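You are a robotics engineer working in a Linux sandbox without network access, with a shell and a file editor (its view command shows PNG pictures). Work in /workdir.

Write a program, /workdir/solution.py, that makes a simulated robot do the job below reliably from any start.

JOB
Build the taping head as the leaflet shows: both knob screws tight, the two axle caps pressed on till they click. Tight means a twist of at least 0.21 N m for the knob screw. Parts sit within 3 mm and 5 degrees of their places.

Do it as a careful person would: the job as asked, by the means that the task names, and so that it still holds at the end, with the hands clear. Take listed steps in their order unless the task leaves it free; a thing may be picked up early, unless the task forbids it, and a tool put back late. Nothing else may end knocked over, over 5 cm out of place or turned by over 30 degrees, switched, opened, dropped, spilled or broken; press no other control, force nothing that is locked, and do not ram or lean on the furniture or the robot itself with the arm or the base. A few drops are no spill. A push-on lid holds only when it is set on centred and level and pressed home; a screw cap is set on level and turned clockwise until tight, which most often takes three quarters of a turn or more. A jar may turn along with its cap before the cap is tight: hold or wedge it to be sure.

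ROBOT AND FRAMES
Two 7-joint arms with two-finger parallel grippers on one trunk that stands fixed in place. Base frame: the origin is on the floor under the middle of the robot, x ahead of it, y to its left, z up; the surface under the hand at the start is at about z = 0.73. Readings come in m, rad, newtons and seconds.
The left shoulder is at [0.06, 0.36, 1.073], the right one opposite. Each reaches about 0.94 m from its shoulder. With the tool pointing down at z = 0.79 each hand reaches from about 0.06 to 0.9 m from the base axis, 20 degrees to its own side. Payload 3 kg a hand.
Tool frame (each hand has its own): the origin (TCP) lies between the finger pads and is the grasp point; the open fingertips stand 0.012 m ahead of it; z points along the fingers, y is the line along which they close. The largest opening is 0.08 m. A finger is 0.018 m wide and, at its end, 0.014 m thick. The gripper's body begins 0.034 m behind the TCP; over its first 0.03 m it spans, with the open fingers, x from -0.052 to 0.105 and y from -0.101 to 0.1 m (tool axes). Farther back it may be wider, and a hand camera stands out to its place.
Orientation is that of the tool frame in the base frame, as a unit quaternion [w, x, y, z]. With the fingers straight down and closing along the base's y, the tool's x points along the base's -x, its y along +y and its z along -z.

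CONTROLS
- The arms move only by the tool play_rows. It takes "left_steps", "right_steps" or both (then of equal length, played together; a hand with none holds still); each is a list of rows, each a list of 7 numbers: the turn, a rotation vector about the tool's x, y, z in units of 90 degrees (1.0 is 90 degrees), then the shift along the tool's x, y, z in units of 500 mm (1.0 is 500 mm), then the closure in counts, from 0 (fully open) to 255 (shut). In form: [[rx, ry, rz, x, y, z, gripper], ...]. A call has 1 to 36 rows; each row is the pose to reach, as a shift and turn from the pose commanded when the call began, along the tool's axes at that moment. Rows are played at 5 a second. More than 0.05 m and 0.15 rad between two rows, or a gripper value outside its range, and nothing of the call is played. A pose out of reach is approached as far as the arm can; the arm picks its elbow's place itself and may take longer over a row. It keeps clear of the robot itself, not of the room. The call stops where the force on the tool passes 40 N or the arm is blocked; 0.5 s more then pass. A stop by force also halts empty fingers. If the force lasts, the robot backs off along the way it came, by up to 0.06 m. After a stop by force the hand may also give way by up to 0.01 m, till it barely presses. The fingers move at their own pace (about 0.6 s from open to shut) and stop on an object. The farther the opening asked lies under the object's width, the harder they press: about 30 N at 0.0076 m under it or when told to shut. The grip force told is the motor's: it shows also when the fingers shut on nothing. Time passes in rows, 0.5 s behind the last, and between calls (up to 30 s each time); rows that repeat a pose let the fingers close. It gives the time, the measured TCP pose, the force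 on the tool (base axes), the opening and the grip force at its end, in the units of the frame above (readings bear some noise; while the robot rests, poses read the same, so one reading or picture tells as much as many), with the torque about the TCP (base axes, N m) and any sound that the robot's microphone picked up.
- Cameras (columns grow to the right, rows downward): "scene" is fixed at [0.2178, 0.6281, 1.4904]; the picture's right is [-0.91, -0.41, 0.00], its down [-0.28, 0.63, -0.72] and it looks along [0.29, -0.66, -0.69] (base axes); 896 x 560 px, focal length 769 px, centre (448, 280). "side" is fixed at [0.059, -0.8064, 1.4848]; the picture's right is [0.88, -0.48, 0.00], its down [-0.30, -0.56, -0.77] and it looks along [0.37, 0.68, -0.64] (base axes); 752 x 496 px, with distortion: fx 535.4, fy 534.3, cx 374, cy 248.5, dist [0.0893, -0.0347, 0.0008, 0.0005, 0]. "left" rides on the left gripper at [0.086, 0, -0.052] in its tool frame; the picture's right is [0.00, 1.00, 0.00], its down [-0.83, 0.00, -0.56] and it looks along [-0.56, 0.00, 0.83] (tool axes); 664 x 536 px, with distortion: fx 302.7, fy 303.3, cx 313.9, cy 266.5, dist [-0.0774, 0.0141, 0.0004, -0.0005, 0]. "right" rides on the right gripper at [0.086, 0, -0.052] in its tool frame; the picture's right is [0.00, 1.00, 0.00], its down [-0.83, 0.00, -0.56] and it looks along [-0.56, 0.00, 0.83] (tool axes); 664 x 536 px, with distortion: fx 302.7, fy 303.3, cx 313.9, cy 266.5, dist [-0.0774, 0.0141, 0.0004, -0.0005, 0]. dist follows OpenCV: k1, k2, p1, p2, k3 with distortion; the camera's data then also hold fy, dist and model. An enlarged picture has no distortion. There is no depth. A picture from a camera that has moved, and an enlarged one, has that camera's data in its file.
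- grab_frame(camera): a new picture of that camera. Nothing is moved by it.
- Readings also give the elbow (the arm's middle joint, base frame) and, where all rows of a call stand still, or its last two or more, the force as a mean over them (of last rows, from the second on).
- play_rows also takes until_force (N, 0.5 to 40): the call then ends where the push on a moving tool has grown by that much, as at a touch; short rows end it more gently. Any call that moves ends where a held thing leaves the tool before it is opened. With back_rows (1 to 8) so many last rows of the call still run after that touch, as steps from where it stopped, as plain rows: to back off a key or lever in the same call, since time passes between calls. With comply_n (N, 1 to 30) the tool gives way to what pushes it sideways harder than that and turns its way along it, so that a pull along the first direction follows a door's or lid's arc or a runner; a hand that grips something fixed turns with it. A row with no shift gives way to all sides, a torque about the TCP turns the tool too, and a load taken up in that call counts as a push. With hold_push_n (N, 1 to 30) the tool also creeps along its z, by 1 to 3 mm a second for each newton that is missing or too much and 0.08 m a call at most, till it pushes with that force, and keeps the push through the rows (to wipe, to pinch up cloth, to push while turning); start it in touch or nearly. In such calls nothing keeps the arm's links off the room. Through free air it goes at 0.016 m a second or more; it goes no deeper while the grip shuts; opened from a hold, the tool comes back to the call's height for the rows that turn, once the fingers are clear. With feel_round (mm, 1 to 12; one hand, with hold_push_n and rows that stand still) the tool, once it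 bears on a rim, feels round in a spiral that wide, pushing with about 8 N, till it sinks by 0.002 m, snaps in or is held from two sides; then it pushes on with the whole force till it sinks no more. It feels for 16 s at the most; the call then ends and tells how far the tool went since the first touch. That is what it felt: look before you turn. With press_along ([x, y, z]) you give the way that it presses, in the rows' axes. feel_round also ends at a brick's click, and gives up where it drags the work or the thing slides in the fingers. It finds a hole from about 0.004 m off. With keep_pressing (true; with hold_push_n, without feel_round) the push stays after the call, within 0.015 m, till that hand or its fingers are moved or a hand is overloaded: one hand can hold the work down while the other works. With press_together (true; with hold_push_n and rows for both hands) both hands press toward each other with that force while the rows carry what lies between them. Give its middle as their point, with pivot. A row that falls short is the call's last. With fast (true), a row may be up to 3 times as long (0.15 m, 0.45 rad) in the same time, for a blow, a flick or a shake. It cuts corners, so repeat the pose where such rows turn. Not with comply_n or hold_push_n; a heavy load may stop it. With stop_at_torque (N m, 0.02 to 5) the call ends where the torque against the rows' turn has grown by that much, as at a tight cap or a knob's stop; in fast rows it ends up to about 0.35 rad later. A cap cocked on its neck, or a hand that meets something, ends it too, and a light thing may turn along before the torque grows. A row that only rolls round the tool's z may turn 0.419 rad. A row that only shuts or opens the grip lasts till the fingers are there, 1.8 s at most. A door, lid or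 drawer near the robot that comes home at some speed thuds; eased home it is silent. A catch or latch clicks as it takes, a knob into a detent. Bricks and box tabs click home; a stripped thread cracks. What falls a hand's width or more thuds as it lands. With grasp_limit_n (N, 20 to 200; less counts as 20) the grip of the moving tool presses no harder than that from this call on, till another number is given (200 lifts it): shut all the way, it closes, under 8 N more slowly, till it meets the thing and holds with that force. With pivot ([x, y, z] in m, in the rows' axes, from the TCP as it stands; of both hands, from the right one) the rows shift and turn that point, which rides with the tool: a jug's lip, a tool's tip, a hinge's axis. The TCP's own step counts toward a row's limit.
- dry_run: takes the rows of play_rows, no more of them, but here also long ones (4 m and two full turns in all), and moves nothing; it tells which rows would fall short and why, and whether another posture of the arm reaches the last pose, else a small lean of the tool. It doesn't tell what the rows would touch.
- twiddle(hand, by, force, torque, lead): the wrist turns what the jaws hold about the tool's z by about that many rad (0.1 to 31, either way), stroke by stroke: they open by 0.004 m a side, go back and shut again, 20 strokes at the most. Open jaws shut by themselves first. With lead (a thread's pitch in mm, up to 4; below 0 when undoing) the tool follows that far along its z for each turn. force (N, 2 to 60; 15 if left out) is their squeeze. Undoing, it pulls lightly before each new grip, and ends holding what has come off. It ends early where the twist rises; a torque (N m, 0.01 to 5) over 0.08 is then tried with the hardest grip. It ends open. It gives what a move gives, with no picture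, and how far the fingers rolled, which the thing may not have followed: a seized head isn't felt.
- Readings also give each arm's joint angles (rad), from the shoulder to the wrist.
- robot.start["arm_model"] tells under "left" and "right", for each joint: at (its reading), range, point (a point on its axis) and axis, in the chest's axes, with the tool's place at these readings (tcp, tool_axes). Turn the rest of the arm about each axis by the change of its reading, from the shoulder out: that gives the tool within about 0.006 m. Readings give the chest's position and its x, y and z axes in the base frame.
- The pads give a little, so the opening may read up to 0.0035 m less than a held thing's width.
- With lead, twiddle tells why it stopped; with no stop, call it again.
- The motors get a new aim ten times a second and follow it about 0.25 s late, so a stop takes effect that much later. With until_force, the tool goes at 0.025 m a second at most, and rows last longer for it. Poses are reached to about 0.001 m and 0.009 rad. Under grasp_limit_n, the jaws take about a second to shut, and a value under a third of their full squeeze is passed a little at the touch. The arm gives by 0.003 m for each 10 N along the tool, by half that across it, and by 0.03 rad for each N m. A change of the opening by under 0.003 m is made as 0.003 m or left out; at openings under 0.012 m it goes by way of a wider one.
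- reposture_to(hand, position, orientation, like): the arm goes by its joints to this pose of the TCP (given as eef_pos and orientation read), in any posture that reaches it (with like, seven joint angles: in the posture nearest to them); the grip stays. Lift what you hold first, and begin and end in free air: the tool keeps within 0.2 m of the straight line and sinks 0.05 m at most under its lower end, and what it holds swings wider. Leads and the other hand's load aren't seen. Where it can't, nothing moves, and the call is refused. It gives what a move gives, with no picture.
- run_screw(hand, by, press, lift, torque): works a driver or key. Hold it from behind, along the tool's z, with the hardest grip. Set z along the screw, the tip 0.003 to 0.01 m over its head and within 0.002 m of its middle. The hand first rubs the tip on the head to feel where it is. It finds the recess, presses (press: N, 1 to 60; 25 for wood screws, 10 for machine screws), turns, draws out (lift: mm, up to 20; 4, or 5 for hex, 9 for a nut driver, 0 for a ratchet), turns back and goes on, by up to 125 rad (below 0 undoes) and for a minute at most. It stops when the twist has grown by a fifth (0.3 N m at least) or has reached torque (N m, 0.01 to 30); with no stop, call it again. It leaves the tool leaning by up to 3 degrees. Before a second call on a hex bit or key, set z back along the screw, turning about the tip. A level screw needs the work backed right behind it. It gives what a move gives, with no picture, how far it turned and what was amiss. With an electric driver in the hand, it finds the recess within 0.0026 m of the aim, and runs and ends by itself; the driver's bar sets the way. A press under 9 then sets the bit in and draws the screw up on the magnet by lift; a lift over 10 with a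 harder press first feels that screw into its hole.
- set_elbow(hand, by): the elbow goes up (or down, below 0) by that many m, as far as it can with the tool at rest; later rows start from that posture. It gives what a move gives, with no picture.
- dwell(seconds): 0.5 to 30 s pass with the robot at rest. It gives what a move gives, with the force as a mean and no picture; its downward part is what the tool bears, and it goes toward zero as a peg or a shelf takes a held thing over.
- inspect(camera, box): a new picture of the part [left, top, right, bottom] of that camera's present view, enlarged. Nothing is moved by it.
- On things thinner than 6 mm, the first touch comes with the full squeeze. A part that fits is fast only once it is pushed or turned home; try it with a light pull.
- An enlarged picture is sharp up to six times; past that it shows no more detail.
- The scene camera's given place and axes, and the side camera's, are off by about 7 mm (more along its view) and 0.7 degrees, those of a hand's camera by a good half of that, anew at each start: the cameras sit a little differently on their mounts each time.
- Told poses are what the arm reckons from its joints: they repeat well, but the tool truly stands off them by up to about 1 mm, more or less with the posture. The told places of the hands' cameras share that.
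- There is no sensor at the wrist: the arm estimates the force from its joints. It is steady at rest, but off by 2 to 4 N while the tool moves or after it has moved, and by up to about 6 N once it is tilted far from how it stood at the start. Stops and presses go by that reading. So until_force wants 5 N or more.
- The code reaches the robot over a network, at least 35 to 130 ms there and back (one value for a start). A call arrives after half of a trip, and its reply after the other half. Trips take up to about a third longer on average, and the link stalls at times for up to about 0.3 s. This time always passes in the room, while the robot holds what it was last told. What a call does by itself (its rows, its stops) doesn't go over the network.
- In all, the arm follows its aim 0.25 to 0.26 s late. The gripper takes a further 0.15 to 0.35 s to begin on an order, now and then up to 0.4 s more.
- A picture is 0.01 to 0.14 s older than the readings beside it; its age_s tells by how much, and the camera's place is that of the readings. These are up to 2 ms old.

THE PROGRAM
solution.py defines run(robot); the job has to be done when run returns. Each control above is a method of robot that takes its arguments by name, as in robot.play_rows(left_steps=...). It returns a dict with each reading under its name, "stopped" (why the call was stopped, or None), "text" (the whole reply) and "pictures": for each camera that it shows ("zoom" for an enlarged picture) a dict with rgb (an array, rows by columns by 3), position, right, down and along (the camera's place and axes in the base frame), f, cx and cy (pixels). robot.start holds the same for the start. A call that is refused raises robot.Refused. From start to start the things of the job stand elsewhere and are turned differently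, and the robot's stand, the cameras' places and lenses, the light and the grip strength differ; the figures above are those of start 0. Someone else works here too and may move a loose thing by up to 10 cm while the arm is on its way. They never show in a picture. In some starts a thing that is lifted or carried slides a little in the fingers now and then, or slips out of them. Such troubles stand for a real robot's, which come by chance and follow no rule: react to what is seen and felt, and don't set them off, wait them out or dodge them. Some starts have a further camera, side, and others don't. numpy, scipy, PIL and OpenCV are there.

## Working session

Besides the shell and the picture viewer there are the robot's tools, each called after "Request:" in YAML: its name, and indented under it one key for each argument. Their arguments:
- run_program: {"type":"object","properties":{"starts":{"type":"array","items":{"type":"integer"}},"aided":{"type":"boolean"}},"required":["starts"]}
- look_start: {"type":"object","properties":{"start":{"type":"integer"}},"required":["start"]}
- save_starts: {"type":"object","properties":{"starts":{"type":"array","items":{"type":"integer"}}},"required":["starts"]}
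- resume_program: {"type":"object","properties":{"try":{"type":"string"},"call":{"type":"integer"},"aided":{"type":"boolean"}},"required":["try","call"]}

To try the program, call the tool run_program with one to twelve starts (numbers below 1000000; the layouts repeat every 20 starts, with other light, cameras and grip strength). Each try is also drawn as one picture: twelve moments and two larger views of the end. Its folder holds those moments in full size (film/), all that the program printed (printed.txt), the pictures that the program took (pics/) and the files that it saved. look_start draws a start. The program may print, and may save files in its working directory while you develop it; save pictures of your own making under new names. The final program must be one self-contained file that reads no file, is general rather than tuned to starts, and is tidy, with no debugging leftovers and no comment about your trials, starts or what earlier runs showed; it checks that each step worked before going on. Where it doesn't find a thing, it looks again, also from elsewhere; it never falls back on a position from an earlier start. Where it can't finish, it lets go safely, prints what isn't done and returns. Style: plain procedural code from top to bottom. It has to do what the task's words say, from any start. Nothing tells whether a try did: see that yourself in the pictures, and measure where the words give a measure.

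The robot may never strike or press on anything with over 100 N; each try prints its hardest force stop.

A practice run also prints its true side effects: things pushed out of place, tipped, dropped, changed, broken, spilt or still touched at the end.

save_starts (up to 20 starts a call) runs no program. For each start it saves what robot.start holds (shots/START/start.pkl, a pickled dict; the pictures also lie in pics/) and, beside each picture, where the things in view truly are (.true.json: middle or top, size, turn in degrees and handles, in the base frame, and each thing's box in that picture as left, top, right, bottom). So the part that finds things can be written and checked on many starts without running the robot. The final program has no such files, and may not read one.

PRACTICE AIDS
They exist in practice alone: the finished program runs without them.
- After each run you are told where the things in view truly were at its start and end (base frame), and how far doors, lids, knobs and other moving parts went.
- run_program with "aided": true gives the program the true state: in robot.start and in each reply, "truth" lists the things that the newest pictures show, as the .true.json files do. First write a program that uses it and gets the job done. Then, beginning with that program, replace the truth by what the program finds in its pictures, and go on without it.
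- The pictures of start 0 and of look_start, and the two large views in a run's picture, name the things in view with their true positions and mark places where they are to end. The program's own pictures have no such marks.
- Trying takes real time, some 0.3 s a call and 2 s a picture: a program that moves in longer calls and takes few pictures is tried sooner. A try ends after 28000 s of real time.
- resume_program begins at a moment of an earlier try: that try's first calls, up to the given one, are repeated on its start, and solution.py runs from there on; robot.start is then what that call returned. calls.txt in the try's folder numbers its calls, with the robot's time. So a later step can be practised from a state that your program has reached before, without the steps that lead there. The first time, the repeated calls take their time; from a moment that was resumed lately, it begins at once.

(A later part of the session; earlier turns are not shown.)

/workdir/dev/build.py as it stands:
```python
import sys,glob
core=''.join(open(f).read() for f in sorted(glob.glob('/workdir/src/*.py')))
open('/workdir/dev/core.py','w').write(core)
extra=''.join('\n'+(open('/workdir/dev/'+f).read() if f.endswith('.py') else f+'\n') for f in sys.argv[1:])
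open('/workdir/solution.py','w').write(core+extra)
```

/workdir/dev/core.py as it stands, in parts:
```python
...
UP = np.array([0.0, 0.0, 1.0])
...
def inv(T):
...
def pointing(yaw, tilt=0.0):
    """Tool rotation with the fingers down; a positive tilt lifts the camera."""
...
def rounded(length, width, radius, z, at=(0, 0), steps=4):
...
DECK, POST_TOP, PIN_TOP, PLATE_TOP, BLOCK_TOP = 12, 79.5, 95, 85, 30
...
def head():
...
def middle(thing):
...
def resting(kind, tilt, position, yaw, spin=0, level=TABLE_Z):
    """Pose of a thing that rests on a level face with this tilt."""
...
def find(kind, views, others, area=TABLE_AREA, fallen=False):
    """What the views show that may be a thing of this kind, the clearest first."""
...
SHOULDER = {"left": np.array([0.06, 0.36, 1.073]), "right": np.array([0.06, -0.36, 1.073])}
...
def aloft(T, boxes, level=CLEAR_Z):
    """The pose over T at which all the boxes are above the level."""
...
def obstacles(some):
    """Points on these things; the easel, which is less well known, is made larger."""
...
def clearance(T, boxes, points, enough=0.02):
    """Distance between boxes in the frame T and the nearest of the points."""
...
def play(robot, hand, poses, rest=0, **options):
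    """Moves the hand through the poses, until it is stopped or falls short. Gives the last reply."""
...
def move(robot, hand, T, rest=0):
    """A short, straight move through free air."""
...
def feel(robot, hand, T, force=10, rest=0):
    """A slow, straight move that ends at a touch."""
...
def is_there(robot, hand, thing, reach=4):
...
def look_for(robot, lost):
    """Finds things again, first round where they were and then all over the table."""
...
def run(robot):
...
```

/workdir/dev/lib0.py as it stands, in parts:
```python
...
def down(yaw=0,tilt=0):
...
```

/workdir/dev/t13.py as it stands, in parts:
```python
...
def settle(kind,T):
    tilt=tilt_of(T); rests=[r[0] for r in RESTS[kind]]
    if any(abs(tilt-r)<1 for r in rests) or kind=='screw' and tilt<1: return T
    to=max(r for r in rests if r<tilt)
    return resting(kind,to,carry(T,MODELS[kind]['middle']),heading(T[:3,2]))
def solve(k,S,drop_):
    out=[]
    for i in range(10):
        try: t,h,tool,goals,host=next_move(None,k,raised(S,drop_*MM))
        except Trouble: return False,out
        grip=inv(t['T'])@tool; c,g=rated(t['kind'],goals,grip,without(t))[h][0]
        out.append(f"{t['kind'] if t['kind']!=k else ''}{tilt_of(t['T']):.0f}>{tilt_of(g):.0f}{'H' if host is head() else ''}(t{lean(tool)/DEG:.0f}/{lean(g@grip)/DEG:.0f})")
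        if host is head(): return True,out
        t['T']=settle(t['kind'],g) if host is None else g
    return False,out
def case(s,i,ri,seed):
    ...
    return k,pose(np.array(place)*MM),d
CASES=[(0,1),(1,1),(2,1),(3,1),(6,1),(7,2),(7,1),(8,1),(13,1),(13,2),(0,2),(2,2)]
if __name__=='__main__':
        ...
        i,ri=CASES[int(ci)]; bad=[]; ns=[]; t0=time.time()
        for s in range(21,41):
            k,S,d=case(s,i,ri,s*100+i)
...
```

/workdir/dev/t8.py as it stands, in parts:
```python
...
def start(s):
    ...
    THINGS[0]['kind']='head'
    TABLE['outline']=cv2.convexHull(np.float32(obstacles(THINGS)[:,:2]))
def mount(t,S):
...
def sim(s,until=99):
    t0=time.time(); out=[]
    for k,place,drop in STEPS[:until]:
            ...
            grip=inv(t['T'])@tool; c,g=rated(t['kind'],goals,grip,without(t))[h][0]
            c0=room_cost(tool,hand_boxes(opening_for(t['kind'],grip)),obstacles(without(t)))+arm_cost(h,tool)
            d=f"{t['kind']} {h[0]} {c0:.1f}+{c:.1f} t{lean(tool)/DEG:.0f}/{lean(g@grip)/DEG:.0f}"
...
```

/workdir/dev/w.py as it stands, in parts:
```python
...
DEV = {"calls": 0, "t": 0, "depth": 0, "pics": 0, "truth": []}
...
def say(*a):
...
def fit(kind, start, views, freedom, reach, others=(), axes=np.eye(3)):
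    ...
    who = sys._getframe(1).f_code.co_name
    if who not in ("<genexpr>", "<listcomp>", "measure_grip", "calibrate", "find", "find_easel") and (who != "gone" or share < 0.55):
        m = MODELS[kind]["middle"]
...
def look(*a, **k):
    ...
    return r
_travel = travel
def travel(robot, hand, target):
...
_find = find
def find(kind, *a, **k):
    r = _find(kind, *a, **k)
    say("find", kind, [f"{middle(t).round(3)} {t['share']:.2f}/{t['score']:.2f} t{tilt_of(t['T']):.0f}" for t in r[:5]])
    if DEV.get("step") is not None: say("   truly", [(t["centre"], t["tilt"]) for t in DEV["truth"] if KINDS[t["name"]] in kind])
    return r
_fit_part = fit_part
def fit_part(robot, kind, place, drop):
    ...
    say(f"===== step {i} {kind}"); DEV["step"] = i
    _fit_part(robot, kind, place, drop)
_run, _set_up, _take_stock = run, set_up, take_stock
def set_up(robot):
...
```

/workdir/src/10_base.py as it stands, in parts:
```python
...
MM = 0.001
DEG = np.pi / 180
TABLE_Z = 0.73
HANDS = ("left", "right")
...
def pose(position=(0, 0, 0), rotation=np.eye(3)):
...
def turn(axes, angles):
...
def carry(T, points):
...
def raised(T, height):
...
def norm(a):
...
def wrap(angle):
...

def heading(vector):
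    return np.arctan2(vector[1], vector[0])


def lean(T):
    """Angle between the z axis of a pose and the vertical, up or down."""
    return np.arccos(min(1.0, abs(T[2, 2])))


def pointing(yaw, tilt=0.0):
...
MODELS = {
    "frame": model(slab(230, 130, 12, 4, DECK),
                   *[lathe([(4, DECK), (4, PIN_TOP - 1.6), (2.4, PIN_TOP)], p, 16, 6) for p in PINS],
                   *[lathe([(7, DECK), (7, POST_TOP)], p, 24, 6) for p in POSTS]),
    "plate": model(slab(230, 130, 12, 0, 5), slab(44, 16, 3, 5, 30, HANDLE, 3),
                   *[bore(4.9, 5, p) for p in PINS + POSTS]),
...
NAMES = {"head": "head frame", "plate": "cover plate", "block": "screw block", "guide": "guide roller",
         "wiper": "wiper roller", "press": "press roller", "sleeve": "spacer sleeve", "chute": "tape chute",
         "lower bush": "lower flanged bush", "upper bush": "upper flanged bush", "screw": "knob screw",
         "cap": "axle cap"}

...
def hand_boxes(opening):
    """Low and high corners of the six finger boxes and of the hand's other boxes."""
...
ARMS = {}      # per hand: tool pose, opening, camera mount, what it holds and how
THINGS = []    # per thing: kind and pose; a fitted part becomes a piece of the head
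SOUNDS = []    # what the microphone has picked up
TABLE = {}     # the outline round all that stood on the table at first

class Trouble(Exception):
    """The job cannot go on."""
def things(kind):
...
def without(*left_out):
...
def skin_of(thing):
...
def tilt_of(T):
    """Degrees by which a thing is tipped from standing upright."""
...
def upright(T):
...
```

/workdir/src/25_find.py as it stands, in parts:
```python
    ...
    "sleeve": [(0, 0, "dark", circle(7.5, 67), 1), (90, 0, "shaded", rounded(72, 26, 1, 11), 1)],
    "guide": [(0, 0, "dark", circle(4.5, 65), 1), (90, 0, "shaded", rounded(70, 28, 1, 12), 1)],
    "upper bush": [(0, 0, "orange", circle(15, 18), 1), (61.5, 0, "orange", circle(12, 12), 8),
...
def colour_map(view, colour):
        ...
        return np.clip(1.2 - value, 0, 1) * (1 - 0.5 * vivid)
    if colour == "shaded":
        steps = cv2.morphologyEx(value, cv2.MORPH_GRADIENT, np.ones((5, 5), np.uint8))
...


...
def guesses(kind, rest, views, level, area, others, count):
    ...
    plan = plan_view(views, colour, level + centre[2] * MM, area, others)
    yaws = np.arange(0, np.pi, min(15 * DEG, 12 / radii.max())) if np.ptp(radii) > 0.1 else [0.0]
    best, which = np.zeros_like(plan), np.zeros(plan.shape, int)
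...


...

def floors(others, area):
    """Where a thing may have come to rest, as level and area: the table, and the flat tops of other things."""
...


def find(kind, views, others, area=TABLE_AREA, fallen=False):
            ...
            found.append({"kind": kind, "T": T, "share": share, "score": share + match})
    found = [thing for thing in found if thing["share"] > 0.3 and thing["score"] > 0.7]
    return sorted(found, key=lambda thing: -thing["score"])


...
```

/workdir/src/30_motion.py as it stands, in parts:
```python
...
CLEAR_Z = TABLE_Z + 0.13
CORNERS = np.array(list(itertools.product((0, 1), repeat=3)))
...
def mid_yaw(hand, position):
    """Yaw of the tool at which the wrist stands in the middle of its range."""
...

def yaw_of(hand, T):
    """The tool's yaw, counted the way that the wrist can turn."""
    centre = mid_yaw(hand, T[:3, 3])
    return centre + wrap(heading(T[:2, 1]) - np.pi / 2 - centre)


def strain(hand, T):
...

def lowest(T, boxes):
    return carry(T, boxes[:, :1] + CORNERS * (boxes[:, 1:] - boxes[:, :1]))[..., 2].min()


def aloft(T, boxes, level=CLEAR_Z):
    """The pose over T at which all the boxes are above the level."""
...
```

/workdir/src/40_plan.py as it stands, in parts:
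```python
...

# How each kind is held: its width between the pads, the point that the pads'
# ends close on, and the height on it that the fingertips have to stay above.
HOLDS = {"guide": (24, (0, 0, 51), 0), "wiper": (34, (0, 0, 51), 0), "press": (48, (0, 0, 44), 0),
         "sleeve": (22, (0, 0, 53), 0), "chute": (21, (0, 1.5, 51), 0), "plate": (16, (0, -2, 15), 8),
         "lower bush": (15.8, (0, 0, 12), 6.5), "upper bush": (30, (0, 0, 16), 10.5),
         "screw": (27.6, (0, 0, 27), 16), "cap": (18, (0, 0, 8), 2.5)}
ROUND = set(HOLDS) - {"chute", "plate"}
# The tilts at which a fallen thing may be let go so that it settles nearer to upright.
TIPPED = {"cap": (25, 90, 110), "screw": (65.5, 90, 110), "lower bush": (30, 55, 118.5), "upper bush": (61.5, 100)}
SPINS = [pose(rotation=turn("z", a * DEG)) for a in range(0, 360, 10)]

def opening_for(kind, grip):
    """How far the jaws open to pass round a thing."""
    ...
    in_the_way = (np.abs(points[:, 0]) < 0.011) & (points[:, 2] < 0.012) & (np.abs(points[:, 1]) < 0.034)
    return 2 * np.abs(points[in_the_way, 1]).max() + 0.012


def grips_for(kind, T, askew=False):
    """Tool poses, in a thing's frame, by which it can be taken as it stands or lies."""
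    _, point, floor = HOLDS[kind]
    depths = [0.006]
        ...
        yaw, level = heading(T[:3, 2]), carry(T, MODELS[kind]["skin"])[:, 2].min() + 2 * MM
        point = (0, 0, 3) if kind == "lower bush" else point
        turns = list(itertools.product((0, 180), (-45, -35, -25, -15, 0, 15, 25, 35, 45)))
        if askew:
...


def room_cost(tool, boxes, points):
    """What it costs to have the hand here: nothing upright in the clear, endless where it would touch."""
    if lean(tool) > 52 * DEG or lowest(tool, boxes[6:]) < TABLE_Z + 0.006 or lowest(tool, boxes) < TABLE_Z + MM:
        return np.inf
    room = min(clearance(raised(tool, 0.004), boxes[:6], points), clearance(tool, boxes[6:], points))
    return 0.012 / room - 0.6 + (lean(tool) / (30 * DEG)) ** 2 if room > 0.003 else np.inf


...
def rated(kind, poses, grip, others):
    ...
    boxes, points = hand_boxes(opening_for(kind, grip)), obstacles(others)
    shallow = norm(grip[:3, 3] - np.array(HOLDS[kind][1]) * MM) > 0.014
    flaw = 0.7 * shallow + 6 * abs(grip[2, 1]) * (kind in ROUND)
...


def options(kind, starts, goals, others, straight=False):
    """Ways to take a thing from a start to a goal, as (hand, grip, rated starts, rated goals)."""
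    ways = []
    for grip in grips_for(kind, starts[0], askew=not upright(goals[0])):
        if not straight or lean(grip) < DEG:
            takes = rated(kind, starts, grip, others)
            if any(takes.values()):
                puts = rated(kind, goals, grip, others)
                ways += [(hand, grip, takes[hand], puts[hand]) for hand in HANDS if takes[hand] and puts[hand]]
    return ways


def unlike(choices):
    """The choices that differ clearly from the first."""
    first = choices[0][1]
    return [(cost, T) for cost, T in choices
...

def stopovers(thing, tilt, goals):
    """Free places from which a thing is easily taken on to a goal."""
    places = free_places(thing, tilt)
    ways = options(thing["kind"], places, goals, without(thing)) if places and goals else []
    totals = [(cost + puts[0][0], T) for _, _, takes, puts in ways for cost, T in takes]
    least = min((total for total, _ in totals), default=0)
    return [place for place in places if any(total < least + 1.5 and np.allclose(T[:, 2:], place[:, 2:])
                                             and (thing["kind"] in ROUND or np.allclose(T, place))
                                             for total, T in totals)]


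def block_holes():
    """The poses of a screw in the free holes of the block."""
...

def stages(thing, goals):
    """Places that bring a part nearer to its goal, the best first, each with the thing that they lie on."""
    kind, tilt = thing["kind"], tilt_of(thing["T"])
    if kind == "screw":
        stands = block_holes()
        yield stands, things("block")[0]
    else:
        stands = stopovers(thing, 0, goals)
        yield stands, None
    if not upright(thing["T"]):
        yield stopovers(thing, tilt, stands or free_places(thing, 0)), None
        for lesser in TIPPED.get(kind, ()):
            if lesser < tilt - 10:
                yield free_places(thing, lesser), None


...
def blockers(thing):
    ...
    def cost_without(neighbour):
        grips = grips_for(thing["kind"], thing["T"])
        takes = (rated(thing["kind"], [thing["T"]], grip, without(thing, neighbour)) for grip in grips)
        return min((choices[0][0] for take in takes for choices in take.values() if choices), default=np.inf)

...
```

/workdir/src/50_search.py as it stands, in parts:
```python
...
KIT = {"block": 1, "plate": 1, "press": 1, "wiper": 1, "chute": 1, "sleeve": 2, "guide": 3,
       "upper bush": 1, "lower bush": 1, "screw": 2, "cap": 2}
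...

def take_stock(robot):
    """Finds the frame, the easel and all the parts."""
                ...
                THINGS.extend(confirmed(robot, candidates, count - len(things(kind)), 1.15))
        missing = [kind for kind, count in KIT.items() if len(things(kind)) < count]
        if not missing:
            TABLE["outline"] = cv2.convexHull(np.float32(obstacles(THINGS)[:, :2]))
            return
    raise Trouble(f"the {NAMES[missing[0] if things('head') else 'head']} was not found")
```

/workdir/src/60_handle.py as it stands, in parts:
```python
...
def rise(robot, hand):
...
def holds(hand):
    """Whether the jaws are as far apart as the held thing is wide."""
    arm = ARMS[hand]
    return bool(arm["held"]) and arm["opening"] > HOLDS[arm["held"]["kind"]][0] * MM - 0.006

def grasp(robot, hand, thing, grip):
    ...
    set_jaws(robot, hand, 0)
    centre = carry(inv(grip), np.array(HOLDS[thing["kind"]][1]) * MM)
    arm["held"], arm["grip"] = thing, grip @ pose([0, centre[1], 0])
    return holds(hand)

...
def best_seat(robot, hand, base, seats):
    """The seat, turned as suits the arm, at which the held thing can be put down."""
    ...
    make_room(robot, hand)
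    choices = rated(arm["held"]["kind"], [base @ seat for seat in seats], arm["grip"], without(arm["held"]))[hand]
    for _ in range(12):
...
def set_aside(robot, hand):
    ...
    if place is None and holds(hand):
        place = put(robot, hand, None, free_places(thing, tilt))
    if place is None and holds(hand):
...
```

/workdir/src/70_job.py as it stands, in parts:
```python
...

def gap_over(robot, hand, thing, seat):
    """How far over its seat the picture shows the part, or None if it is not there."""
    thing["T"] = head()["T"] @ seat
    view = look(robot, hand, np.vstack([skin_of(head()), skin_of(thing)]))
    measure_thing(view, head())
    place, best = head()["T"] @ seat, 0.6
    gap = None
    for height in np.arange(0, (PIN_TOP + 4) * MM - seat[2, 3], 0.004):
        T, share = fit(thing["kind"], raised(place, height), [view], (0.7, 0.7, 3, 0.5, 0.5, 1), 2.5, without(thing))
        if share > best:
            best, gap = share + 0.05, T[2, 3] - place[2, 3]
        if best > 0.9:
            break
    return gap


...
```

View /workdir/dev/v.png

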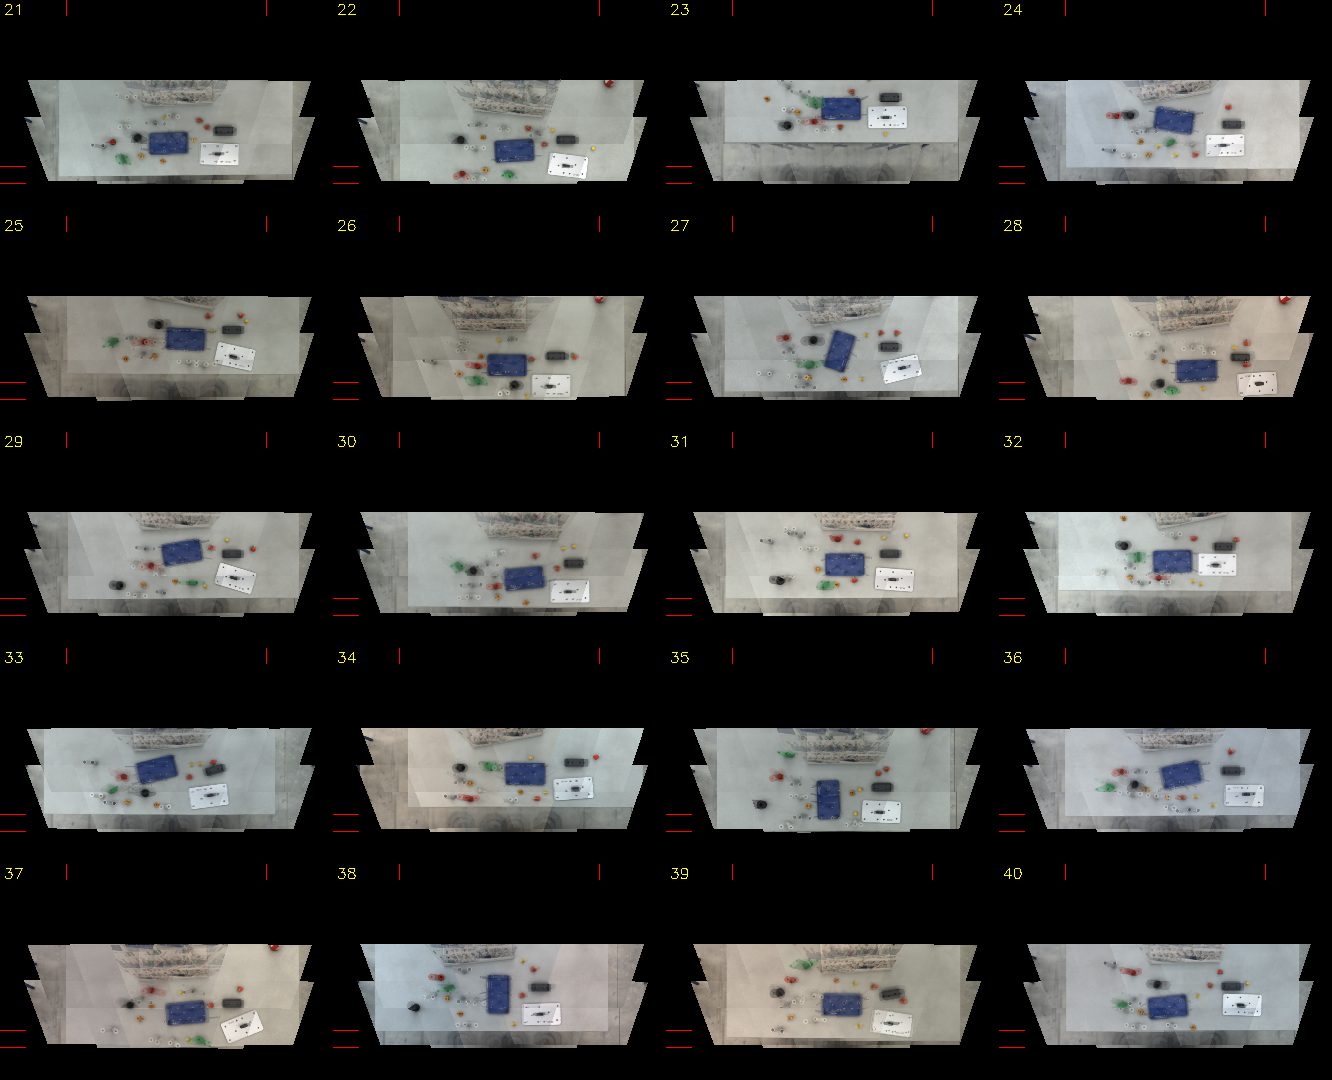

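```bash
cd /workdir; cat > dev/ed.py <<'E'
def sub(f,a,b):
    p='/workdir/src/'+f if f[0].isdigit() else '/workdir/dev/'+f; s=open(p).read(); assert s.count(a)==1,(f,a[:60],s.count(a)); open(p,'w').write(s.replace(a,b))
def func(f,name,new):
    p='/workdir/src/'+f; s=open(p).read(); i=s.index(f'def {name}('); j=s.find('\n\n\n',i)
    j=len(s)-1 if j<0 else j
    open(p,'w').write(s[:i]+new.strip('\n')+s[j:] if new else s[:i-3]+s[j:])
E
cd dev; python - <<'E'
from ed import *
sub('10_base.py','TABLE = {}     # the outline round all that stood on the table at first','TABLE = {}     # the area of the table that things may be put down on')
sub('40_plan.py','lean(tool) > 52 * DEG','lean(tool) > 67 * DEG')
sub('40_plan.py','''# How each kind is held: its width between the pads, the point that the pads'
# ends close on, and the height on it that the fingertips have to stay above.
HOLDS = {"guide": (24, (0, 0, 51), 0), "wiper": (34, (0, 0, 51), 0), "press": (48, (0, 0, 44), 0),
         "sleeve": (22, (0, 0, 53), 0), "chute": (21, (0, 1.5, 51), 0), "plate": (16, (0, -2, 15), 8),
         "lower bush": (15.8, (0, 0, 12), 6.5), "upper bush": (30, (0, 0, 16), 10.5),
         "screw": (27.6, (0, 0, 27), 16), "cap": (18, (0, 0, 8), 2.5)}''','''# How each kind is held: the point that the pads' ends close on, and the height
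# on it that the fingertips have to stay above.
HOLDS = {"guide": ((0, 0, 51), 0), "wiper": ((0, 0, 51), 0), "press": ((0, 0, 44), 0), "sleeve": ((0, 0, 53), 0),
         "chute": ((0, 1.5, 51), 0), "plate": ((0, -2, 15), 8), "lower bush": ((0, 0, 12), 6.5),
         "upper bush": ((0, 0, 16), 10.5), "screw": ((0, 0, 27), 16), "cap": ((0, 0, 8), 2.5)}
JAW_PLAY = 0.012''')
sub('40_plan.py','.max() + 0.012\n','.max() + JAW_PLAY\n')
sub('40_plan.py','_, point, floor = HOLDS[kind]','point, floor = HOLDS[kind]')
sub('40_plan.py','''        point = (0, 0, 3) if kind == "lower bush" else point
''','''        if kind == "lower bush":
            point = (0, 0, 3)
        elif kind == "upper bush" and tilt_of(T) > 160:
            point, level = (0, 0, 6), level + 4.5 * MM
''')
sub('40_plan.py','np.array(HOLDS[kind][1]) * MM) > 0.014','np.array(HOLDS[kind][0]) * MM) > 0.014')
func('40_plan.py','free_places','''
def free_spots():
    """Roomy spots on the table, some for each hand and some for both."""
    grid = np.array(list(itertools.product(*(np.arange(a, b, 0.02) for a, b in TABLE["area"].T))))
    room = cKDTree(obstacles(THINGS)[::3, :2]).query(grid)[0]
    grid, room = grid[room > 0.045], room[room > 0.045]
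    awkward = [np.maximum(0, np.abs(norm(grid - SHOULDER[hand][:2]) - 0.52) - 0.08) for hand in HANDS]
    spots = []
    for effort in (*awkward, np.maximum(*awkward)):
        wanted = len(spots) + 3
        for spot in grid[np.argsort(effort - np.minimum(room, 0.2))]:
            if len(spots) < wanted and all(norm(spot - other) > 0.08 for other in spots):
                spots.append(spot)
    return spots


def free_places(thing, tilt):
    """Poses in which a thing may be put down on the table with this tilt."""
    kind = thing["kind"]
    spin = -heading(-thing["T"][2]) / DEG if kind == "chute" and tilt else 0
    yaws = [0] if kind in ROUND and not tilt else range(0, 360, 30)
    bounds = np.array([[MODELS[kind]["skin"].min(0), MODELS[kind]["skin"].max(0)]])
    points = obstacles(without(thing))
    poses = [resting(kind, tilt, spot, yaw * DEG, spin) for spot in free_spots() for yaw in yaws]
    return [T for T in poses if clearance(T, bounds, points) > 0.015]
''')
func('40_plan.py','stages','''
def stages(thing, goals):
    """Places that bring a part nearer to its goal, the best first, each with the thing that they lie on."""
    kind, tilt = thing["kind"], tilt_of(thing["T"])
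    stands = block_holes() if kind == "screw" else stopovers(thing, 0, goals)
    yield stands, things("block")[0] if kind == "screw" else None
    if upright(thing["T"]):
        return
    yield stopovers(thing, tilt, stands + goals * (kind != "screw")), None
    for lesser in TIPPED.get(kind, ()):
        if lesser < tilt - 10:
            tipped = free_places(thing, lesser)
            yield tipped, None
            yield stopovers(thing, tilt, tipped[::2]), None
''')
sub('50_search.py','''        missing = [kind for kind, count in KIT.items() if len(things(kind)) < count]
        if not missing:
            TABLE["outline"] = cv2.convexHull(np.float32(obstacles(THINGS)[:, :2]))
            return
    raise Trouble(f"the {NAMES[missing[0] if things('head') else 'head']} was not found")''','''        if not missing():
            easel = skin_of(things("easel")[0])
            near, far, centre = obstacles(THINGS)[:, 0].min() + 0.03, easel[:, 0].min(), easel[:, 1].mean()
            TABLE["area"] = np.array([[near, centre - 0.54], [far + 0.02, centre + 0.54]])
            return
    raise Trouble(f"the {NAMES[missing()[0]]} was not found")''')
sub('50_search.py','''def take_stock(robot):''','''def missing():
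    return [kind for kind, count in {"head": 1, "easel": 1, **KIT}.items() if len(things(kind)) < count]


def take_stock(robot):''')
sub('10_base.py','''"cap": "axle cap"}''','''"cap": "axle cap", "easel": "leaflet"}''')
sub('60_handle.py','''    """Whether the jaws are as far apart as the held thing is wide."""
    arm = ARMS[hand]
    return bool(arm["held"]) and arm["opening"] > HOLDS[arm["held"]["kind"]][0] * MM - 0.006''','''    """Whether the thing that was taken still keeps the jaws apart."""
    arm = ARMS[hand]
    return bool(arm["held"]) and arm["opening"] > 0.005''')
sub('60_handle.py','''HOLDS[thing["kind"]][1]) * MM)''','''HOLDS[thing["kind"]][0]) * MM)''')
sub('60_handle.py','''grip @ pose([0, centre[1], 0])
    return holds(hand)''','''grip @ pose([0, centre[1], 0])
    return abs(arm["opening"] + JAW_PLAY - opening_for(thing["kind"], arm["grip"])) < 0.007''')
sub('t8.py',"TABLE['outline']=cv2.convexHull(np.float32(obstacles(THINGS)[:,:2]))","e=skin_of(things('easel')[0]); TABLE['area']=np.array([[obstacles(THINGS)[:,0].min()+0.03,e[:,1].mean()-0.54],[e[:,0].min()+0.02,e[:,1].mean()+0.54]])")
E
cd ..; python dev/build.py; cd dev
(OMP_NUM_THREADS=1 timeout 560 python t13.py 1,8,11 > a.txt 2>&1 &) ; OMP_NUM_THREADS=1 timeout 560 python t13.py 0,9,10 > b.txt 2>&1; sleep 5; cat a.txt b.txt | cut -c1-700
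```

```text
1 press (90, 0) 22221131122212121112 27s
8 cap (90, 0) 2111212222212X212222 51s (34, False, '')
0 lower bush (118.5, 0) 23233423323233232333 501s
```

```bash
cd /workdir/dev; python - <<'E'
from ed import *
sub('40_plan.py','askew=not upright(goals[0]))','askew=abs(tilt_of(goals[0]) - tilt_of(starts[0])) < 10)')
E
cd ..; python dev/build.py; cd dev
(OMP_NUM_THREADS=1 timeout 500 python t13.py 11,10 > a.txt 2>&1 &) ; OMP_NUM_THREADS=1 timeout 500 python t13.py 9,6 > b.txt 2>&1; sleep 5; cat a.txt b.txt | cut -c1-700
```

```text
(no output)
```

```bash
cd /workdir/dev; pkill -f t13.py; cat > t16.py <<'E'
from t13 import *
import cProfile,pstats
i,ri=CASES[int(sys.argv[2])]; s=int(sys.argv[1]); k,S,d=case(s,i,ri,s*100+i)
cProfile.run('print(solve(k,S,d))','/tmp/p'); pstats.Stats('/tmp/p').sort_stats('cumtime').print_stats(22)
E
OMP_NUM_THREADS=1 timeout 280 python t16.py 21 9 | grep -v "^$" | cut -c1-150 | head -32
```

```text
(no output)
```

```bash
cd /workdir/dev; uptime; ps aux --sort=-%cpu | head -5 | cut -c1-150; cat > t16.py <<'E'
from t13 import *
import faulthandler; faulthandler.dump_traceback_later(40,exit=True)
i,ri=CASES[int(sys.argv[2])]; s=int(sys.argv[1]); k,S,d=case(s,i,ri,s*100+i)
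_o=core.options
def o(kind,starts,goals,others,straight=False):
    t0=time.time(); r=_o(kind,starts,goals,others,straight); print(kind,len(starts),round(tilt_of(starts[0])),'->',len(goals),round(tilt_of(goals[0])),'ways',len(r),round(time.time()-t0,1),flush=True); return r
core.options=o
print(solve(k,S,d))
E
OMP_NUM_THREADS=1 timeout 100 python t16.py 21 9 2>&1 | head -40
```

```text
 12:27:11 up  3:58,  0 users,  load average: 0.81, 1.29, 1.38
USER       PID %CPU %MEM    VSZ   RSS TTY      STAT START   TIME COMMAND
root         1  0.3  0.3  65364 13284 ?        S<Ll 08:28   0:47 /process_api --firecracker-init --addr 0.0.0.0:2024 --max-ws-buffer-size 32768 --bloc
root      1565  0.2  0.0      0     0 ?        I    08:52   0:30 [kdamond.0]
root       444  0.0  0.0   5548  1076 ?        Sl   08:28   0:02 line_io_tools/binary_backend --uid 1000 --gid 1000 --startup-timeout 60 --env {"AWS_C
cap 1 180 -> 1 0 ways 0 0.4
cap 9 0 -> 1 0 ways 14 0.7
cap 1 180 -> 9 0 ways 0 0.4
cap 108 180 -> 10 0 ways 0 12.8
cap 1 180 -> 108 25 ways 0 0.5
cap 108 180 -> 54 25 ways 0 13.0
cap 1 180 -> 108 90 ways 0 0.5
Timeout (0:00:40)!
Thread 0x00007f2e16326780 (most recent call first):
  File "/workdir/dev/core.py", line 50 in carry
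  File "/workdir/dev/core.py", line 732 in lowest
  File "/workdir/dev/core.py", line 918 in room_cost
  File "/workdir/dev/core.py", line 939 in rated
  File "/workdir/dev/core.py", line 950 in options
  File "/workdir/dev/t16.py", line 6 in o
  File "/workdir/dev/core.py", line 1028 in stopovers
  File "/workdir/dev/core.py", line 1054 in stages
  File "/workdir/dev/core.py", line 1070 in next_move
  File "/workdir/dev/t13.py", line 19 in solve
  File "/workdir/dev/t16.py", line 8 in <module>
```

```bash
cd /workdir/dev; python - <<'E'
from ed import *
func('10_base.py','heading','''
def heading(vector):
    return np.arctan2(vector[..., 1], vector[..., 0])
''')
func('10_base.py','lean','''
def lean(T):
    """Angle between the z axis of a pose and the vertical, up or down."""
    return np.arccos(np.minimum(1.0, np.abs(T[..., 2, 2])))
''')
func('30_motion.py','yaw_of','''
def yaw_of(hand, T):
    """The tool's yaw, counted the way that the wrist can turn."""
    centre = mid_yaw(hand, T[..., :3, 3])
    return centre + wrap(heading(T[..., :2, 1]) - np.pi / 2 - centre)
''')
func('30_motion.py','strain','')
func('30_motion.py','lowest','''
def lowest(T, boxes):
    corners = (boxes[:, :1] + CORNERS * (boxes[:, 1:] - boxes[:, :1])).reshape(-1, 3)
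    return (T[..., 2, :3] @ corners.T).min(-1) + T[..., 2, 3]
''')
func('40_plan.py','room_cost','''
def room_cost(tool, boxes, points):
    """What it costs to have the hand here: nothing in the clear, endless where it would touch."""
    points = points[norm(points[:, :2] - carry(tool, [0, 0, -0.14])[:2]) < 0.13 + 0.15 * np.sin(lean(tool))]
    room = min(clearance(raised(tool, 0.004), boxes[:6], points), clearance(tool, boxes[6:], points))
    return 0.012 / room - 0.6 if room > 0.003 else np.inf
''')
func('40_plan.py','arm_cost','''
def arm_cost(hand, tools):
    """What each of these tool poses costs the arm: little when easy, endless when out of its range."""
    roll = np.abs(yaw_of(hand, tools) - mid_yaw(hand, tools[:, :3, 3]))
    strain = np.maximum(0, (roll / DEG - 90) / 60)
    for height in (tools[:, 2, 3], np.maximum(tools[:, 2, 3], CLEAR_Z + 0.03)):
        wrist = np.c_[tools[:, :2, 3], height] - 0.207 * tools[:, :3, 2] - SHOULDER[hand]
        axial = (wrist * tools[:, :3, 2]).sum(1)
        span = np.hypot(axial, np.sqrt(norm(wrist) ** 2 - axial ** 2) - 0.088)
        strain = np.max([strain, (span - 0.62) / 0.085, (0.30 - span) / 0.17], axis=0)
    return np.where(strain < 1.1, 2 * strain ** 2 + 0.1 * roll + (lean(tools) / (30 * DEG)) ** 2, np.inf)
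''')
func('40_plan.py','rated','''
def rated(kind, poses, grip, points):
    """For each hand, the poses of a thing at which this grip keeps off the points, the cheapest first."""
    poses = np.array(poses)
    if kind in ROUND and lean(poses[0]) < 20 * DEG:
        poses = (poses[:, None] @ SPINS).reshape(-1, 4, 4)
    boxes, tools = hand_boxes(opening_for(kind, grip)), poses @ grip
    shallow = norm(grip[:3, 3] - np.array(HOLDS[kind][0]) * MM) > 0.014
    flaw = 0.7 * shallow + 6 * abs(grip[2, 1]) * (kind in ROUND)
    costs = np.array([arm_cost(hand, tools) + flaw for hand in HANDS])
    costs[:, (tools[:, 2, 2] > -np.cos(67 * DEG)) | (lowest(tools, boxes[:6]) < TABLE_Z + MM)
          | (lowest(tools, boxes[6:]) < TABLE_Z + 0.006)] = np.inf
    for i in np.nonzero(costs.min(0) < np.inf)[0]:
        costs[:, i] += room_cost(tools[i], boxes, points)
    return {hand: [(cost[i], poses[i]) for i in np.argsort(cost) if cost[i] < np.inf]
            for hand, cost in zip(HANDS, costs)}
''')
func('40_plan.py','options','''
def options(kind, starts, goals, others, straight=False):
    """Ways to take a thing from a start to a goal, as (hand, grip, rated starts, rated goals)."""
    ways, points = [], obstacles(others)
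    for grip in grips_for(kind, starts[0], askew=abs(tilt_of(goals[0]) - tilt_of(starts[0])) < 10):
        if straight and lean(grip) > DEG:
            continue
        if len(starts) > len(goals) and not any(rated(kind, goals, grip, points).values()):
            continue
        takes = rated(kind, starts, grip, points)
        if any(takes.values()):
            puts = rated(kind, goals, grip, points)
            ways += [(hand, grip, takes[hand], puts[hand]) for hand in HANDS if takes[hand] and puts[hand]]
    return ways
''')
sub('40_plan.py','SPINS = [pose(rotation=turn("z", a * DEG)) for a in range(0, 360, 10)]','SPINS = np.array([pose(rotation=turn("z", a * DEG)) for a in range(0, 360, 10)])')
sub('40_plan.py','yaws = [0] if kind in ROUND and not tilt else','yaws = [0] if kind in ROUND and abs(tilt - 90) > 70 else')
sub('40_plan.py','''        grips = grips_for(thing["kind"], thing["T"])
        takes = (rated(thing["kind"], [thing["T"]], grip, without(thing, neighbour)) for grip in grips)''','''        points = obstacles(without(thing, neighbour))
        takes = (rated(thing["kind"], [thing["T"]], grip, points) for grip in grips_for(thing["kind"], thing["T"]))''')
sub('40_plan.py','''    yield stopovers(thing, tilt, stands + goals * (kind != "screw")), None
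''','''    yield stopovers(thing, tilt, stands), None
''')
sub('60_handle.py','''    choices = rated(arm["held"]["kind"], [base @ seat for seat in seats], arm["grip"], without(arm["held"]))[hand]''','''    points = obstacles(without(arm["held"]))
    choices = rated(arm["held"]["kind"], [base @ seat for seat in seats], arm["grip"], points)[hand] if seats else []''')
func('40_plan.py','stopovers','''
def stopovers(thing, tilt, goals):
    """Free places from which a thing is easily taken on to a goal."""
    places = free_places(thing, tilt)
    ways = options(thing["kind"], places, goals, without(thing)) if places and goals else []
    if not ways:
        return []
    totals, poses = map(np.array, zip(*((cost + puts[0][0], T) for _, _, takes, puts in ways for cost, T in takes)))
    alike = slice(2 if thing["kind"] in ROUND else 0, 4)
    easy = poses[totals < totals.min() + 1.5][:, :, alike]
    return [place for place in places if np.abs(easy - place[:, alike]).max((1, 2)).min() < 1e-6]
''')
sub('t13.py','rated(t[\'kind\'],goals,grip,without(t))','rated(t[\'kind\'],goals,grip,obstacles(without(t)))')
sub('t8.py',"rated(t['kind'],goals,grip,without(t))","rated(t['kind'],goals,grip,obstacles(without(t)))")
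sub('t8.py',"+arm_cost(h,tool)","+arm_cost(h,tool[None])[0]")
E
cd ..; python dev/build.py; cd dev; OMP_NUM_THREADS=1 timeout 100 python t16.py 21 9 2>&1 | head -40
```

```text
cap 1 180 -> 1 0 ways 0 0.4
cap 9 0 -> 1 0 ways 14 1.0
cap 1 180 -> 9 0 ways 0 0.4
cap 9 180 -> 9 0 ways 0 1.2
cap 1 180 -> 108 25 ways 0 0.4
cap 9 180 -> 54 25 ways 0 1.2
cap 1 180 -> 108 90 ways 0 0.4
cap 9 180 -> 54 90 ways 0 1.2
cap 1 180 -> 108 110 ways 0 0.4
cap 9 180 -> 54 110 ways 2 1.2
cap 1 180 -> 9 180 ways 52 4.9
cap 1 180 -> 1 0 ways 0 0.1
cap 9 0 -> 1 0 ways 14 1.2
cap 1 180 -> 8 0 ways 0 0.1
cap 9 180 -> 8 0 ways 0 0.0
cap 1 180 -> 108 25 ways 0 0.1
cap 9 180 -> 54 25 ways 0 1.7
cap 1 180 -> 108 90 ways 0 0.1
cap 9 180 -> 54 90 ways 0 1.7
cap 1 180 -> 108 110 ways 0 0.1
cap 9 180 -> 54 110 ways 2 1.7
cap 1 180 -> 8 180 ways 132 9.8
cap 1 180 -> 1 0 ways 0 0.1
cap 9 0 -> 1 0 ways 14 1.2
cap 1 180 -> 8 0 ways 0 0.1
cap 9 180 -> 8 0 ways 0 0.0
cap 1 180 -> 108 25 ways 0 0.1
cap 9 180 -> 54 25 ways 0 1.5
cap 1 180 -> 108 90 ways 0 0.1
cap 9 180 -> 54 90 ways 0 1.5
cap 1 180 -> 108 110 ways 0 0.1
cap 9 180 -> 54 110 ways 2 1.5
Timeout (0:00:40)!
Thread 0x00007f4d6c147780 (most recent call first):
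  File "/workdir/dev/core.py", line 910 in room_cost
  File "/workdir/dev/core.py", line 939 in rated
  File "/workdir/dev/core.py", line 954 in options
  File "/workdir/dev/t16.py", line 6 in o
  File "/workdir/dev/core.py", line 983 in choose
  File "/workdir/dev/core.py", line 1074 in next_move
```

```bash
cd /workdir/dev; python - <<'E'
from ed import *
func('40_plan.py','grips_for','''
def grips_for(kind, T, askew=False):
    """Tool poses, in a thing's frame, by which it can be taken as it stands or lies."""
    point, floor = HOLDS[kind]
    depths = [0.006]
    if upright(T):
        T, yaw, level = np.eye(4), 0.0, floor * MM
        turns = list(itertools.product((0,) if kind in ROUND else (0, 180), (0, 10, -10, 20, -20, 30, -30, 45, -45)))
        depths += [0.015] * (point[2] > 40)
    else:
        inverted = lean(T) < 20 * DEG
        yaw = heading(T[:3, 1]) - np.pi / 2 if inverted else heading(T[:3, 2])
        level = carry(T, MODELS[kind]["skin"])[:, 2].min() + 2 * MM
        turns = list(itertools.product((0, 180), (-45, -35, -25, -15, 0, 15, 25, 35, 45)))
        if askew and not inverted:
            turns += itertools.product([a for a in range(0, 360, 15) if a % 180], (0, -20, 20, 40))
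        if kind == "lower bush":
            point = (0, 0, 3)
        elif kind == "upper bush" and inverted:
            point, level = (0, 0, 6), level + 4.5 * MM
    tools = [pose(carry(T, np.array(point) * MM), pointing(yaw + a * DEG, tilt * DEG)) @ pose([0, 0, -depth])
             for a, tilt in turns for depth in depths if not tilt or depth == depths[0]]
    return [inv(T) @ aloft(tool, hand_boxes(0)[:1], level) for tool in tools]
''')
E
cd ..; python dev/build.py; cd dev; sed -i 's/range(21,41):/range(21,41,int(os.environ.get("ST",1))):/' t13.py
(ST=3 OMP_NUM_THREADS=1 timeout 300 python t13.py 11,10 > a.txt 2>&1 &) ; ST=3 OMP_NUM_THREADS=1 timeout 300 python t13.py 9,6,0 > b.txt 2>&1; sleep 5; cat a.txt b.txt | cut -c1-700
```

```text
9 cap (180, 0) 3222222 59s
6 chute (90, 0) 2232222 7s
0 lower bush (118.5, 0) 2322333 22s
```

```bash
cd /workdir/dev; sleep 100; cat a.txt; pkill -f t13.py; OMP_NUM_THREADS=1 timeout 100 python t16.py 21 11 2>&1 | head -24
```

```text
11 upper bush (180, 0) XXXXXXX 196s (21, False, 'chute0>0(t0/0)') (24, False, 'guide0>0(t0/0) cap0>0(t0/0)') (27, False, 'chute0>0(t0/0) sleeve0>0(t0/0) guide0>0(t0/0) guide0>0(t0/0)') (30, False, 'wiper0>0(t0/0)') (33, False, 'chute0>0(t0/0) sleeve0>0(t10/10) guide0>0(t0/0)') (36, False, 'guide0>0(t0/0) sleeve0>0(t0/0) guide0>0(t0/0)') (39, False, 'sleeve0>0(t0/0) guide0>0(t0/0) sleeve0>0(t0/0)')
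upper bush 1 180 -> 1 0 ways 0 0.3
upper bush 9 0 -> 1 0 ways 16 1.2
upper bush 1 180 -> 9 0 ways 0 0.3
upper bush 9 180 -> 9 0 ways 0 1.5
upper bush 1 180 -> 108 62 ways 0 0.3
upper bush 9 180 -> 54 62 ways 0 1.5
upper bush 1 180 -> 108 100 ways 0 0.3
upper bush 9 180 -> 54 100 ways 0 1.5
chute 1 0 -> 96 0 ways 33 0.5
upper bush 1 180 -> 1 0 ways 0 0.3
upper bush 9 0 -> 1 0 ways 16 1.2
upper bush 1 180 -> 9 0 ways 0 0.3
upper bush 9 180 -> 9 0 ways 0 1.5
upper bush 1 180 -> 108 62 ways 0 0.2
upper bush 9 180 -> 54 62 ways 0 1.5
upper bush 1 180 -> 108 100 ways 0 0.3
upper bush 9 180 -> 54 100 ways 0 1.5
(False, ['chute0>0(t0/0)'])
```

```bash
cd /workdir/dev; python - <<'E'
from ed import *
sub('40_plan.py','''# The tilts at which a fallen thing may be let go so that it settles nearer to upright.
TIPPED = {"cap": (25, 90, 110), "screw": (65.5, 90, 110), "lower bush": (30, 55, 118.5), "upper bush": (61.5, 100)}''','''# The tilts, and heights over the table, at which a fallen thing may be let go to settle nearer to upright.
TIPPED = {"cap": [(25, 0), (105, 0), (105, 8)], "screw": [(65.5, 0), (100, 0), (100, 8)],
          "lower bush": [(50, 0), (50, 6), (118.5, 0), (125, 8)], "upper bush": [(100, 12)]}''')
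sub('40_plan.py','''    for lesser in TIPPED.get(kind, ()):
        if lesser < tilt - 10:
            tipped = free_places(thing, lesser)''','''    for lesser, height in TIPPED.get(kind, ()):
        if lesser < tilt - 10:
            tipped = [raised(T, height * MM) for T in free_places(thing, lesser)]''')
sub('t13.py',"""    if any(abs(tilt-r)<1 for r in rests) or kind=='screw' and tilt<1: return T
    to=max(r for r in rests if r<tilt)""","""    if kind=='screw' and tilt<1 or kind=='chute' or tilt>179: return T
    to=max(r for r in rests if r<tilt+1)""")
sub('t13.py',"(0,2),(2,2)]","(0,2),(2,2),(11,0),(11,1),(11,2)]")
E
cd ..; python dev/build.py; cd dev
(ST=4 OMP_NUM_THREADS=1 timeout 300 python t13.py 11,10 > a.txt 2>&1 &) ; ST=3 OMP_NUM_THREADS=1 timeout 300 python t13.py 12,13,14,0 > b.txt 2>&1; sleep 5; cat a.txt b.txt | cut -c1-500
```

```text
11 upper bush (180, 0) 33334 32s
12 screw (65.5, 0) 2223222 3s
13 screw (90, 0) 3223222 3s
14 screw (180, 0) 3333333 25s
0 lower bush (118.5, 0) 2322333 18s
```

```bash
cd /workdir/dev; cat a.txt | cut -c1-300; python - <<'E'
from ed import *
func('60_handle.py','put','''
def lower(robot, hand, goal, hole):
    """Lowers the held thing to the goal, feeling round for the hole if it meets a rim. Tells whether it is there."""
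    arm = ARMS[hand]
    feel(robot, hand, goal @ arm["grip"], rest=1)
    for _ in range(2):
        if hole and holds(hand) and arm["held"]["T"][2, 3] > goal[2, 3] + 0.003:
            play(robot, hand, [arm["tool"]], rest=9, hold_push_n=12, feel_round=3,
                 press_along=(-UP @ arm["tool"][:3, :3]).tolist())
    return holds(hand) and arm["held"]["T"][2, 3] < goal[2, 3] + 0.003


def put(robot, hand, host, seats):
    """Brings the held thing to one of the seats, on the host or else on the table. Gives its pose, or None."""
    for _ in range(3):
        seat = best_seat(robot, hand, host["T"] if host else np.eye(4), seats) if holds(hand) else None
        if seat is None:
            break
        goal = line_up(robot, hand, host, seat)
        if goal is None:
            continue
        if lower(robot, hand, goal, bool(host)):
            return goal
        if holds(hand):
            rise(robot, hand)
            if host and ARMS[hand]["held"]["kind"] == "plate":
                look_for(robot, [host])
    return None
''')
func('70_job.py','gap_over','''
def gap_over(robot, hand, thing, seat):
    """How far over its seat the picture shows the part, or None if it is not there."""
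    thing["T"] = head()["T"] @ seat
    is_there(robot, hand, head())
    thing["T"] = place = head()["T"] @ seat
    heights = np.arange(0, (PIN_TOP + 4) * MM - seat[2, 3], 0.004)
    for some in (heights[:1], heights):
        view = look(robot, hand, np.vstack([skin_of(thing), skin_of(thing) + some[-1] * UP]))
        T, share = max((fit(thing["kind"], raised(place, height), [view], (0.7, 0.7, 3, 0.5, 0.5, 1), 2.5, without(thing))
                        for height in some), key=lambda result: result[1])
        if share > (0.8 if some is not heights else 0.6):
            return T[2, 3] - place[2, 3]
    return None
''')
sub('25_find.py','''(90, 0, "shaded", rounded(70, 28, 1, 12), 1)]''','''(90, 0, "light", rounded(66, 22, 1, 14), 1)]''')
sub('25_find.py','''    if colour == "shaded":''','''    if colour == "light":
        return np.clip((value - 0.8) / 0.4, 0, 1) * (1 - vivid)
    if colour == "shaded":''')
sub('25_find.py','min(15 * DEG, 12 / radii.max())','min(15 * DEG, 6 / radii.max())')
sub('25_find.py','''    found = [thing for thing in found if thing["share"] > 0.3 and thing["score"] > 0.7]''','''    found = [thing for thing in found if thing["share"] > 0.3 and thing["score"] > 0.7 and is_in_the_open(thing)]''')
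sub('25_find.py','''def floors(''','''def is_in_the_open(thing):
    """Whether a thing is not under or behind the easel."""
    places = [carry(inv(easel["T"]), middle(thing)) for easel in things("easel")]
    return not any(z < 0 and abs(y) < 0.206 for _, y, z in places)


def floors(''')
sub('w.py','''_travel = travel''','''OFFSETS = {}
_line_up = line_up
def line_up(robot, hand, host, seat):
    goal = _line_up(robot, hand, host, seat)
    if goal is not None: say("residual", ((ARMS[hand]["held"]["T"][:3, 3] - goal[:3, 3]) / MM).round(1))
    o = OFFSETS.pop(DEV.get("step"), None) if goal is not None and host is head() else None
    if o:
        S = pose([o[0] * MM, o[1] * MM, 0]); move(robot, hand, S @ ARMS[hand]["tool"], rest=3); goal = S @ goal; say("OFFSET", o)
    return goal
_lower = lower
def lower(robot, hand, goal, hole):
    r = _lower(robot, hand, goal, hole); say("lowered", r, ((ARMS[hand]["held"]["T"][:3, 3] - goal[:3, 3]) / MM).round(1)); return r
_travel = travel''')
sub('w.py','''    r = _find(kind, *a, **k)
''','''    r = _find(kind, *a, **k)
    if DEV.get("step") is not None:
        pickle.dump((kind, [{q: v[q] for q in v if q != "hsv"} for v in a[0][:3]], a[1:], ARMS, MODELS["head"], DEV["truth"]), open(f"find{DEV['calls']}.pkl", "wb"))
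''')
sub('w.py','''    _fit_part(robot, kind, place, drop)
''','''    try: _fit_part(robot, kind, place, drop)
    except Trouble:
        pickle.dump((ARMS, THINGS, TABLE, MODELS["head"], DEV["calls"]), open("state99.pkl", "wb")); raise
''')
sub('w.py','''(who != "gone" or share < 0.55):''','''(who != "gone" or share < 0.55) or who == "<genexpr>" and sys._getframe(2).f_code.co_name == "gap_over" and start[2, 3] < sys._getframe(2).f_locals["place"][2, 3] + 1e-4:''')
E
cd ..; python dev/build.py w.py 'OFFSETS={0:(2,0),1:(0,2.5),2:(-2,0),3:(0,-3),7:(2,0),8:(-2,1),10:(2,1),11:(2.5,0),13:(0,2.5)}; DROPS={4:(40,0.02),9:(40,0.02),14:(50,0.06)}; MAX_CALLS=1200'
```

```text
11 upper bush (180, 0) 33334 32s
10 lower bush (180, 0) 33334 45s
```

Request:
run_program:
  starts: [41]
  aided: true

```text
start 41: the program ran to its end; ended at 1232 s after 683 calls; force stops 1, the hardest at 40 N; side effects: none; picture: runs/017_start41/film.png
truly, at the start (base frame, m): head frame middle [0.442, -0.01, 0.778], turned 91.0 degrees; spacer sleeve middle [0.423, 0.381, 0.764], turned -168.0 degrees; spacer sleeve middle [0.567, 0.071, 0.764], turned 18.0 degrees; guide roller middle [0.554, 0.25, 0.763], turned 62.0 degrees; guide roller middle [0.603, -0.039, 0.763], turned -14.0 degrees; guide roller middle [0.703, 0.215, 0.763], turned 39.0 degrees; wiper roller middle [0.454, 0.325, 0.763], turned -173.0 degrees; press roller middle [0.478, 0.175, 0.758], turned 20.0 degrees; flanged bush middle [0.337, 0.025, 0.739], turned 26.0 degrees; flanged bush middle [0.367, 0.151, 0.739], turned -102.0 degrees; tape chute middle [0.348, 0.257, 0.763], turned 26.0 degrees; cover plate middle [0.376, -0.314, 0.746], turned -92.0 degrees; knob screw middle [0.542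, -0.243, 0.74], turned -42.0 degrees; knob screw middle [0.575, -0.2, 0.74], turned -151.0 degrees; axle cap middle [0.599, 0.014, 0.738], turned 147.0 degrees; axle cap middle [0.461, -0.163, 0.738], turned -30.0 degrees
truly, at the end (base frame, m): head frame middle [0.442, -0.01, 0.778], turned 91.0 degrees; spacer sleeve middle [0.391, 0.087, 0.777], turned 125.0 degrees; spacer sleeve middle [0.493, -0.107, 0.777], turned 81.0 degrees; guide roller middle [0.402, -0.099, 0.776], turned 17.0 degrees; guide roller middle [0.45, -0.066, 0.776], turned 153.0 degrees; guide roller middle [0.398, -0.023, 0.776], turned -40.0 degrees; wiper roller middle [0.478, 0.083, 0.776], turned 157.0 degrees; press roller middle [0.431, 0.034, 0.777], turned 2.0 degrees; flanged bush middle [0.431, 0.033, 0.752], turned -38.0 degrees; flanged bush middle [0.431, 0.034, 0.801], turned -54.0 degrees; tape chute middle [0.487, -0.011, 0.776], turned 92.0 degrees; cover plate middle [0.442, -0.011, 0.826], turned 91.0 degrees; knob screw middle [0.392, 0.086, 0.821], turned -15.0 degrees; knob screw middle [0.493, -0.107, 0.821], turned -147.0 degrees; axle cap middle [0.431, 0.033, 0.825], turned 100.0 degrees; axle cap middle [0.478, 0.083, 0.825], turned -8.0 degrees
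```

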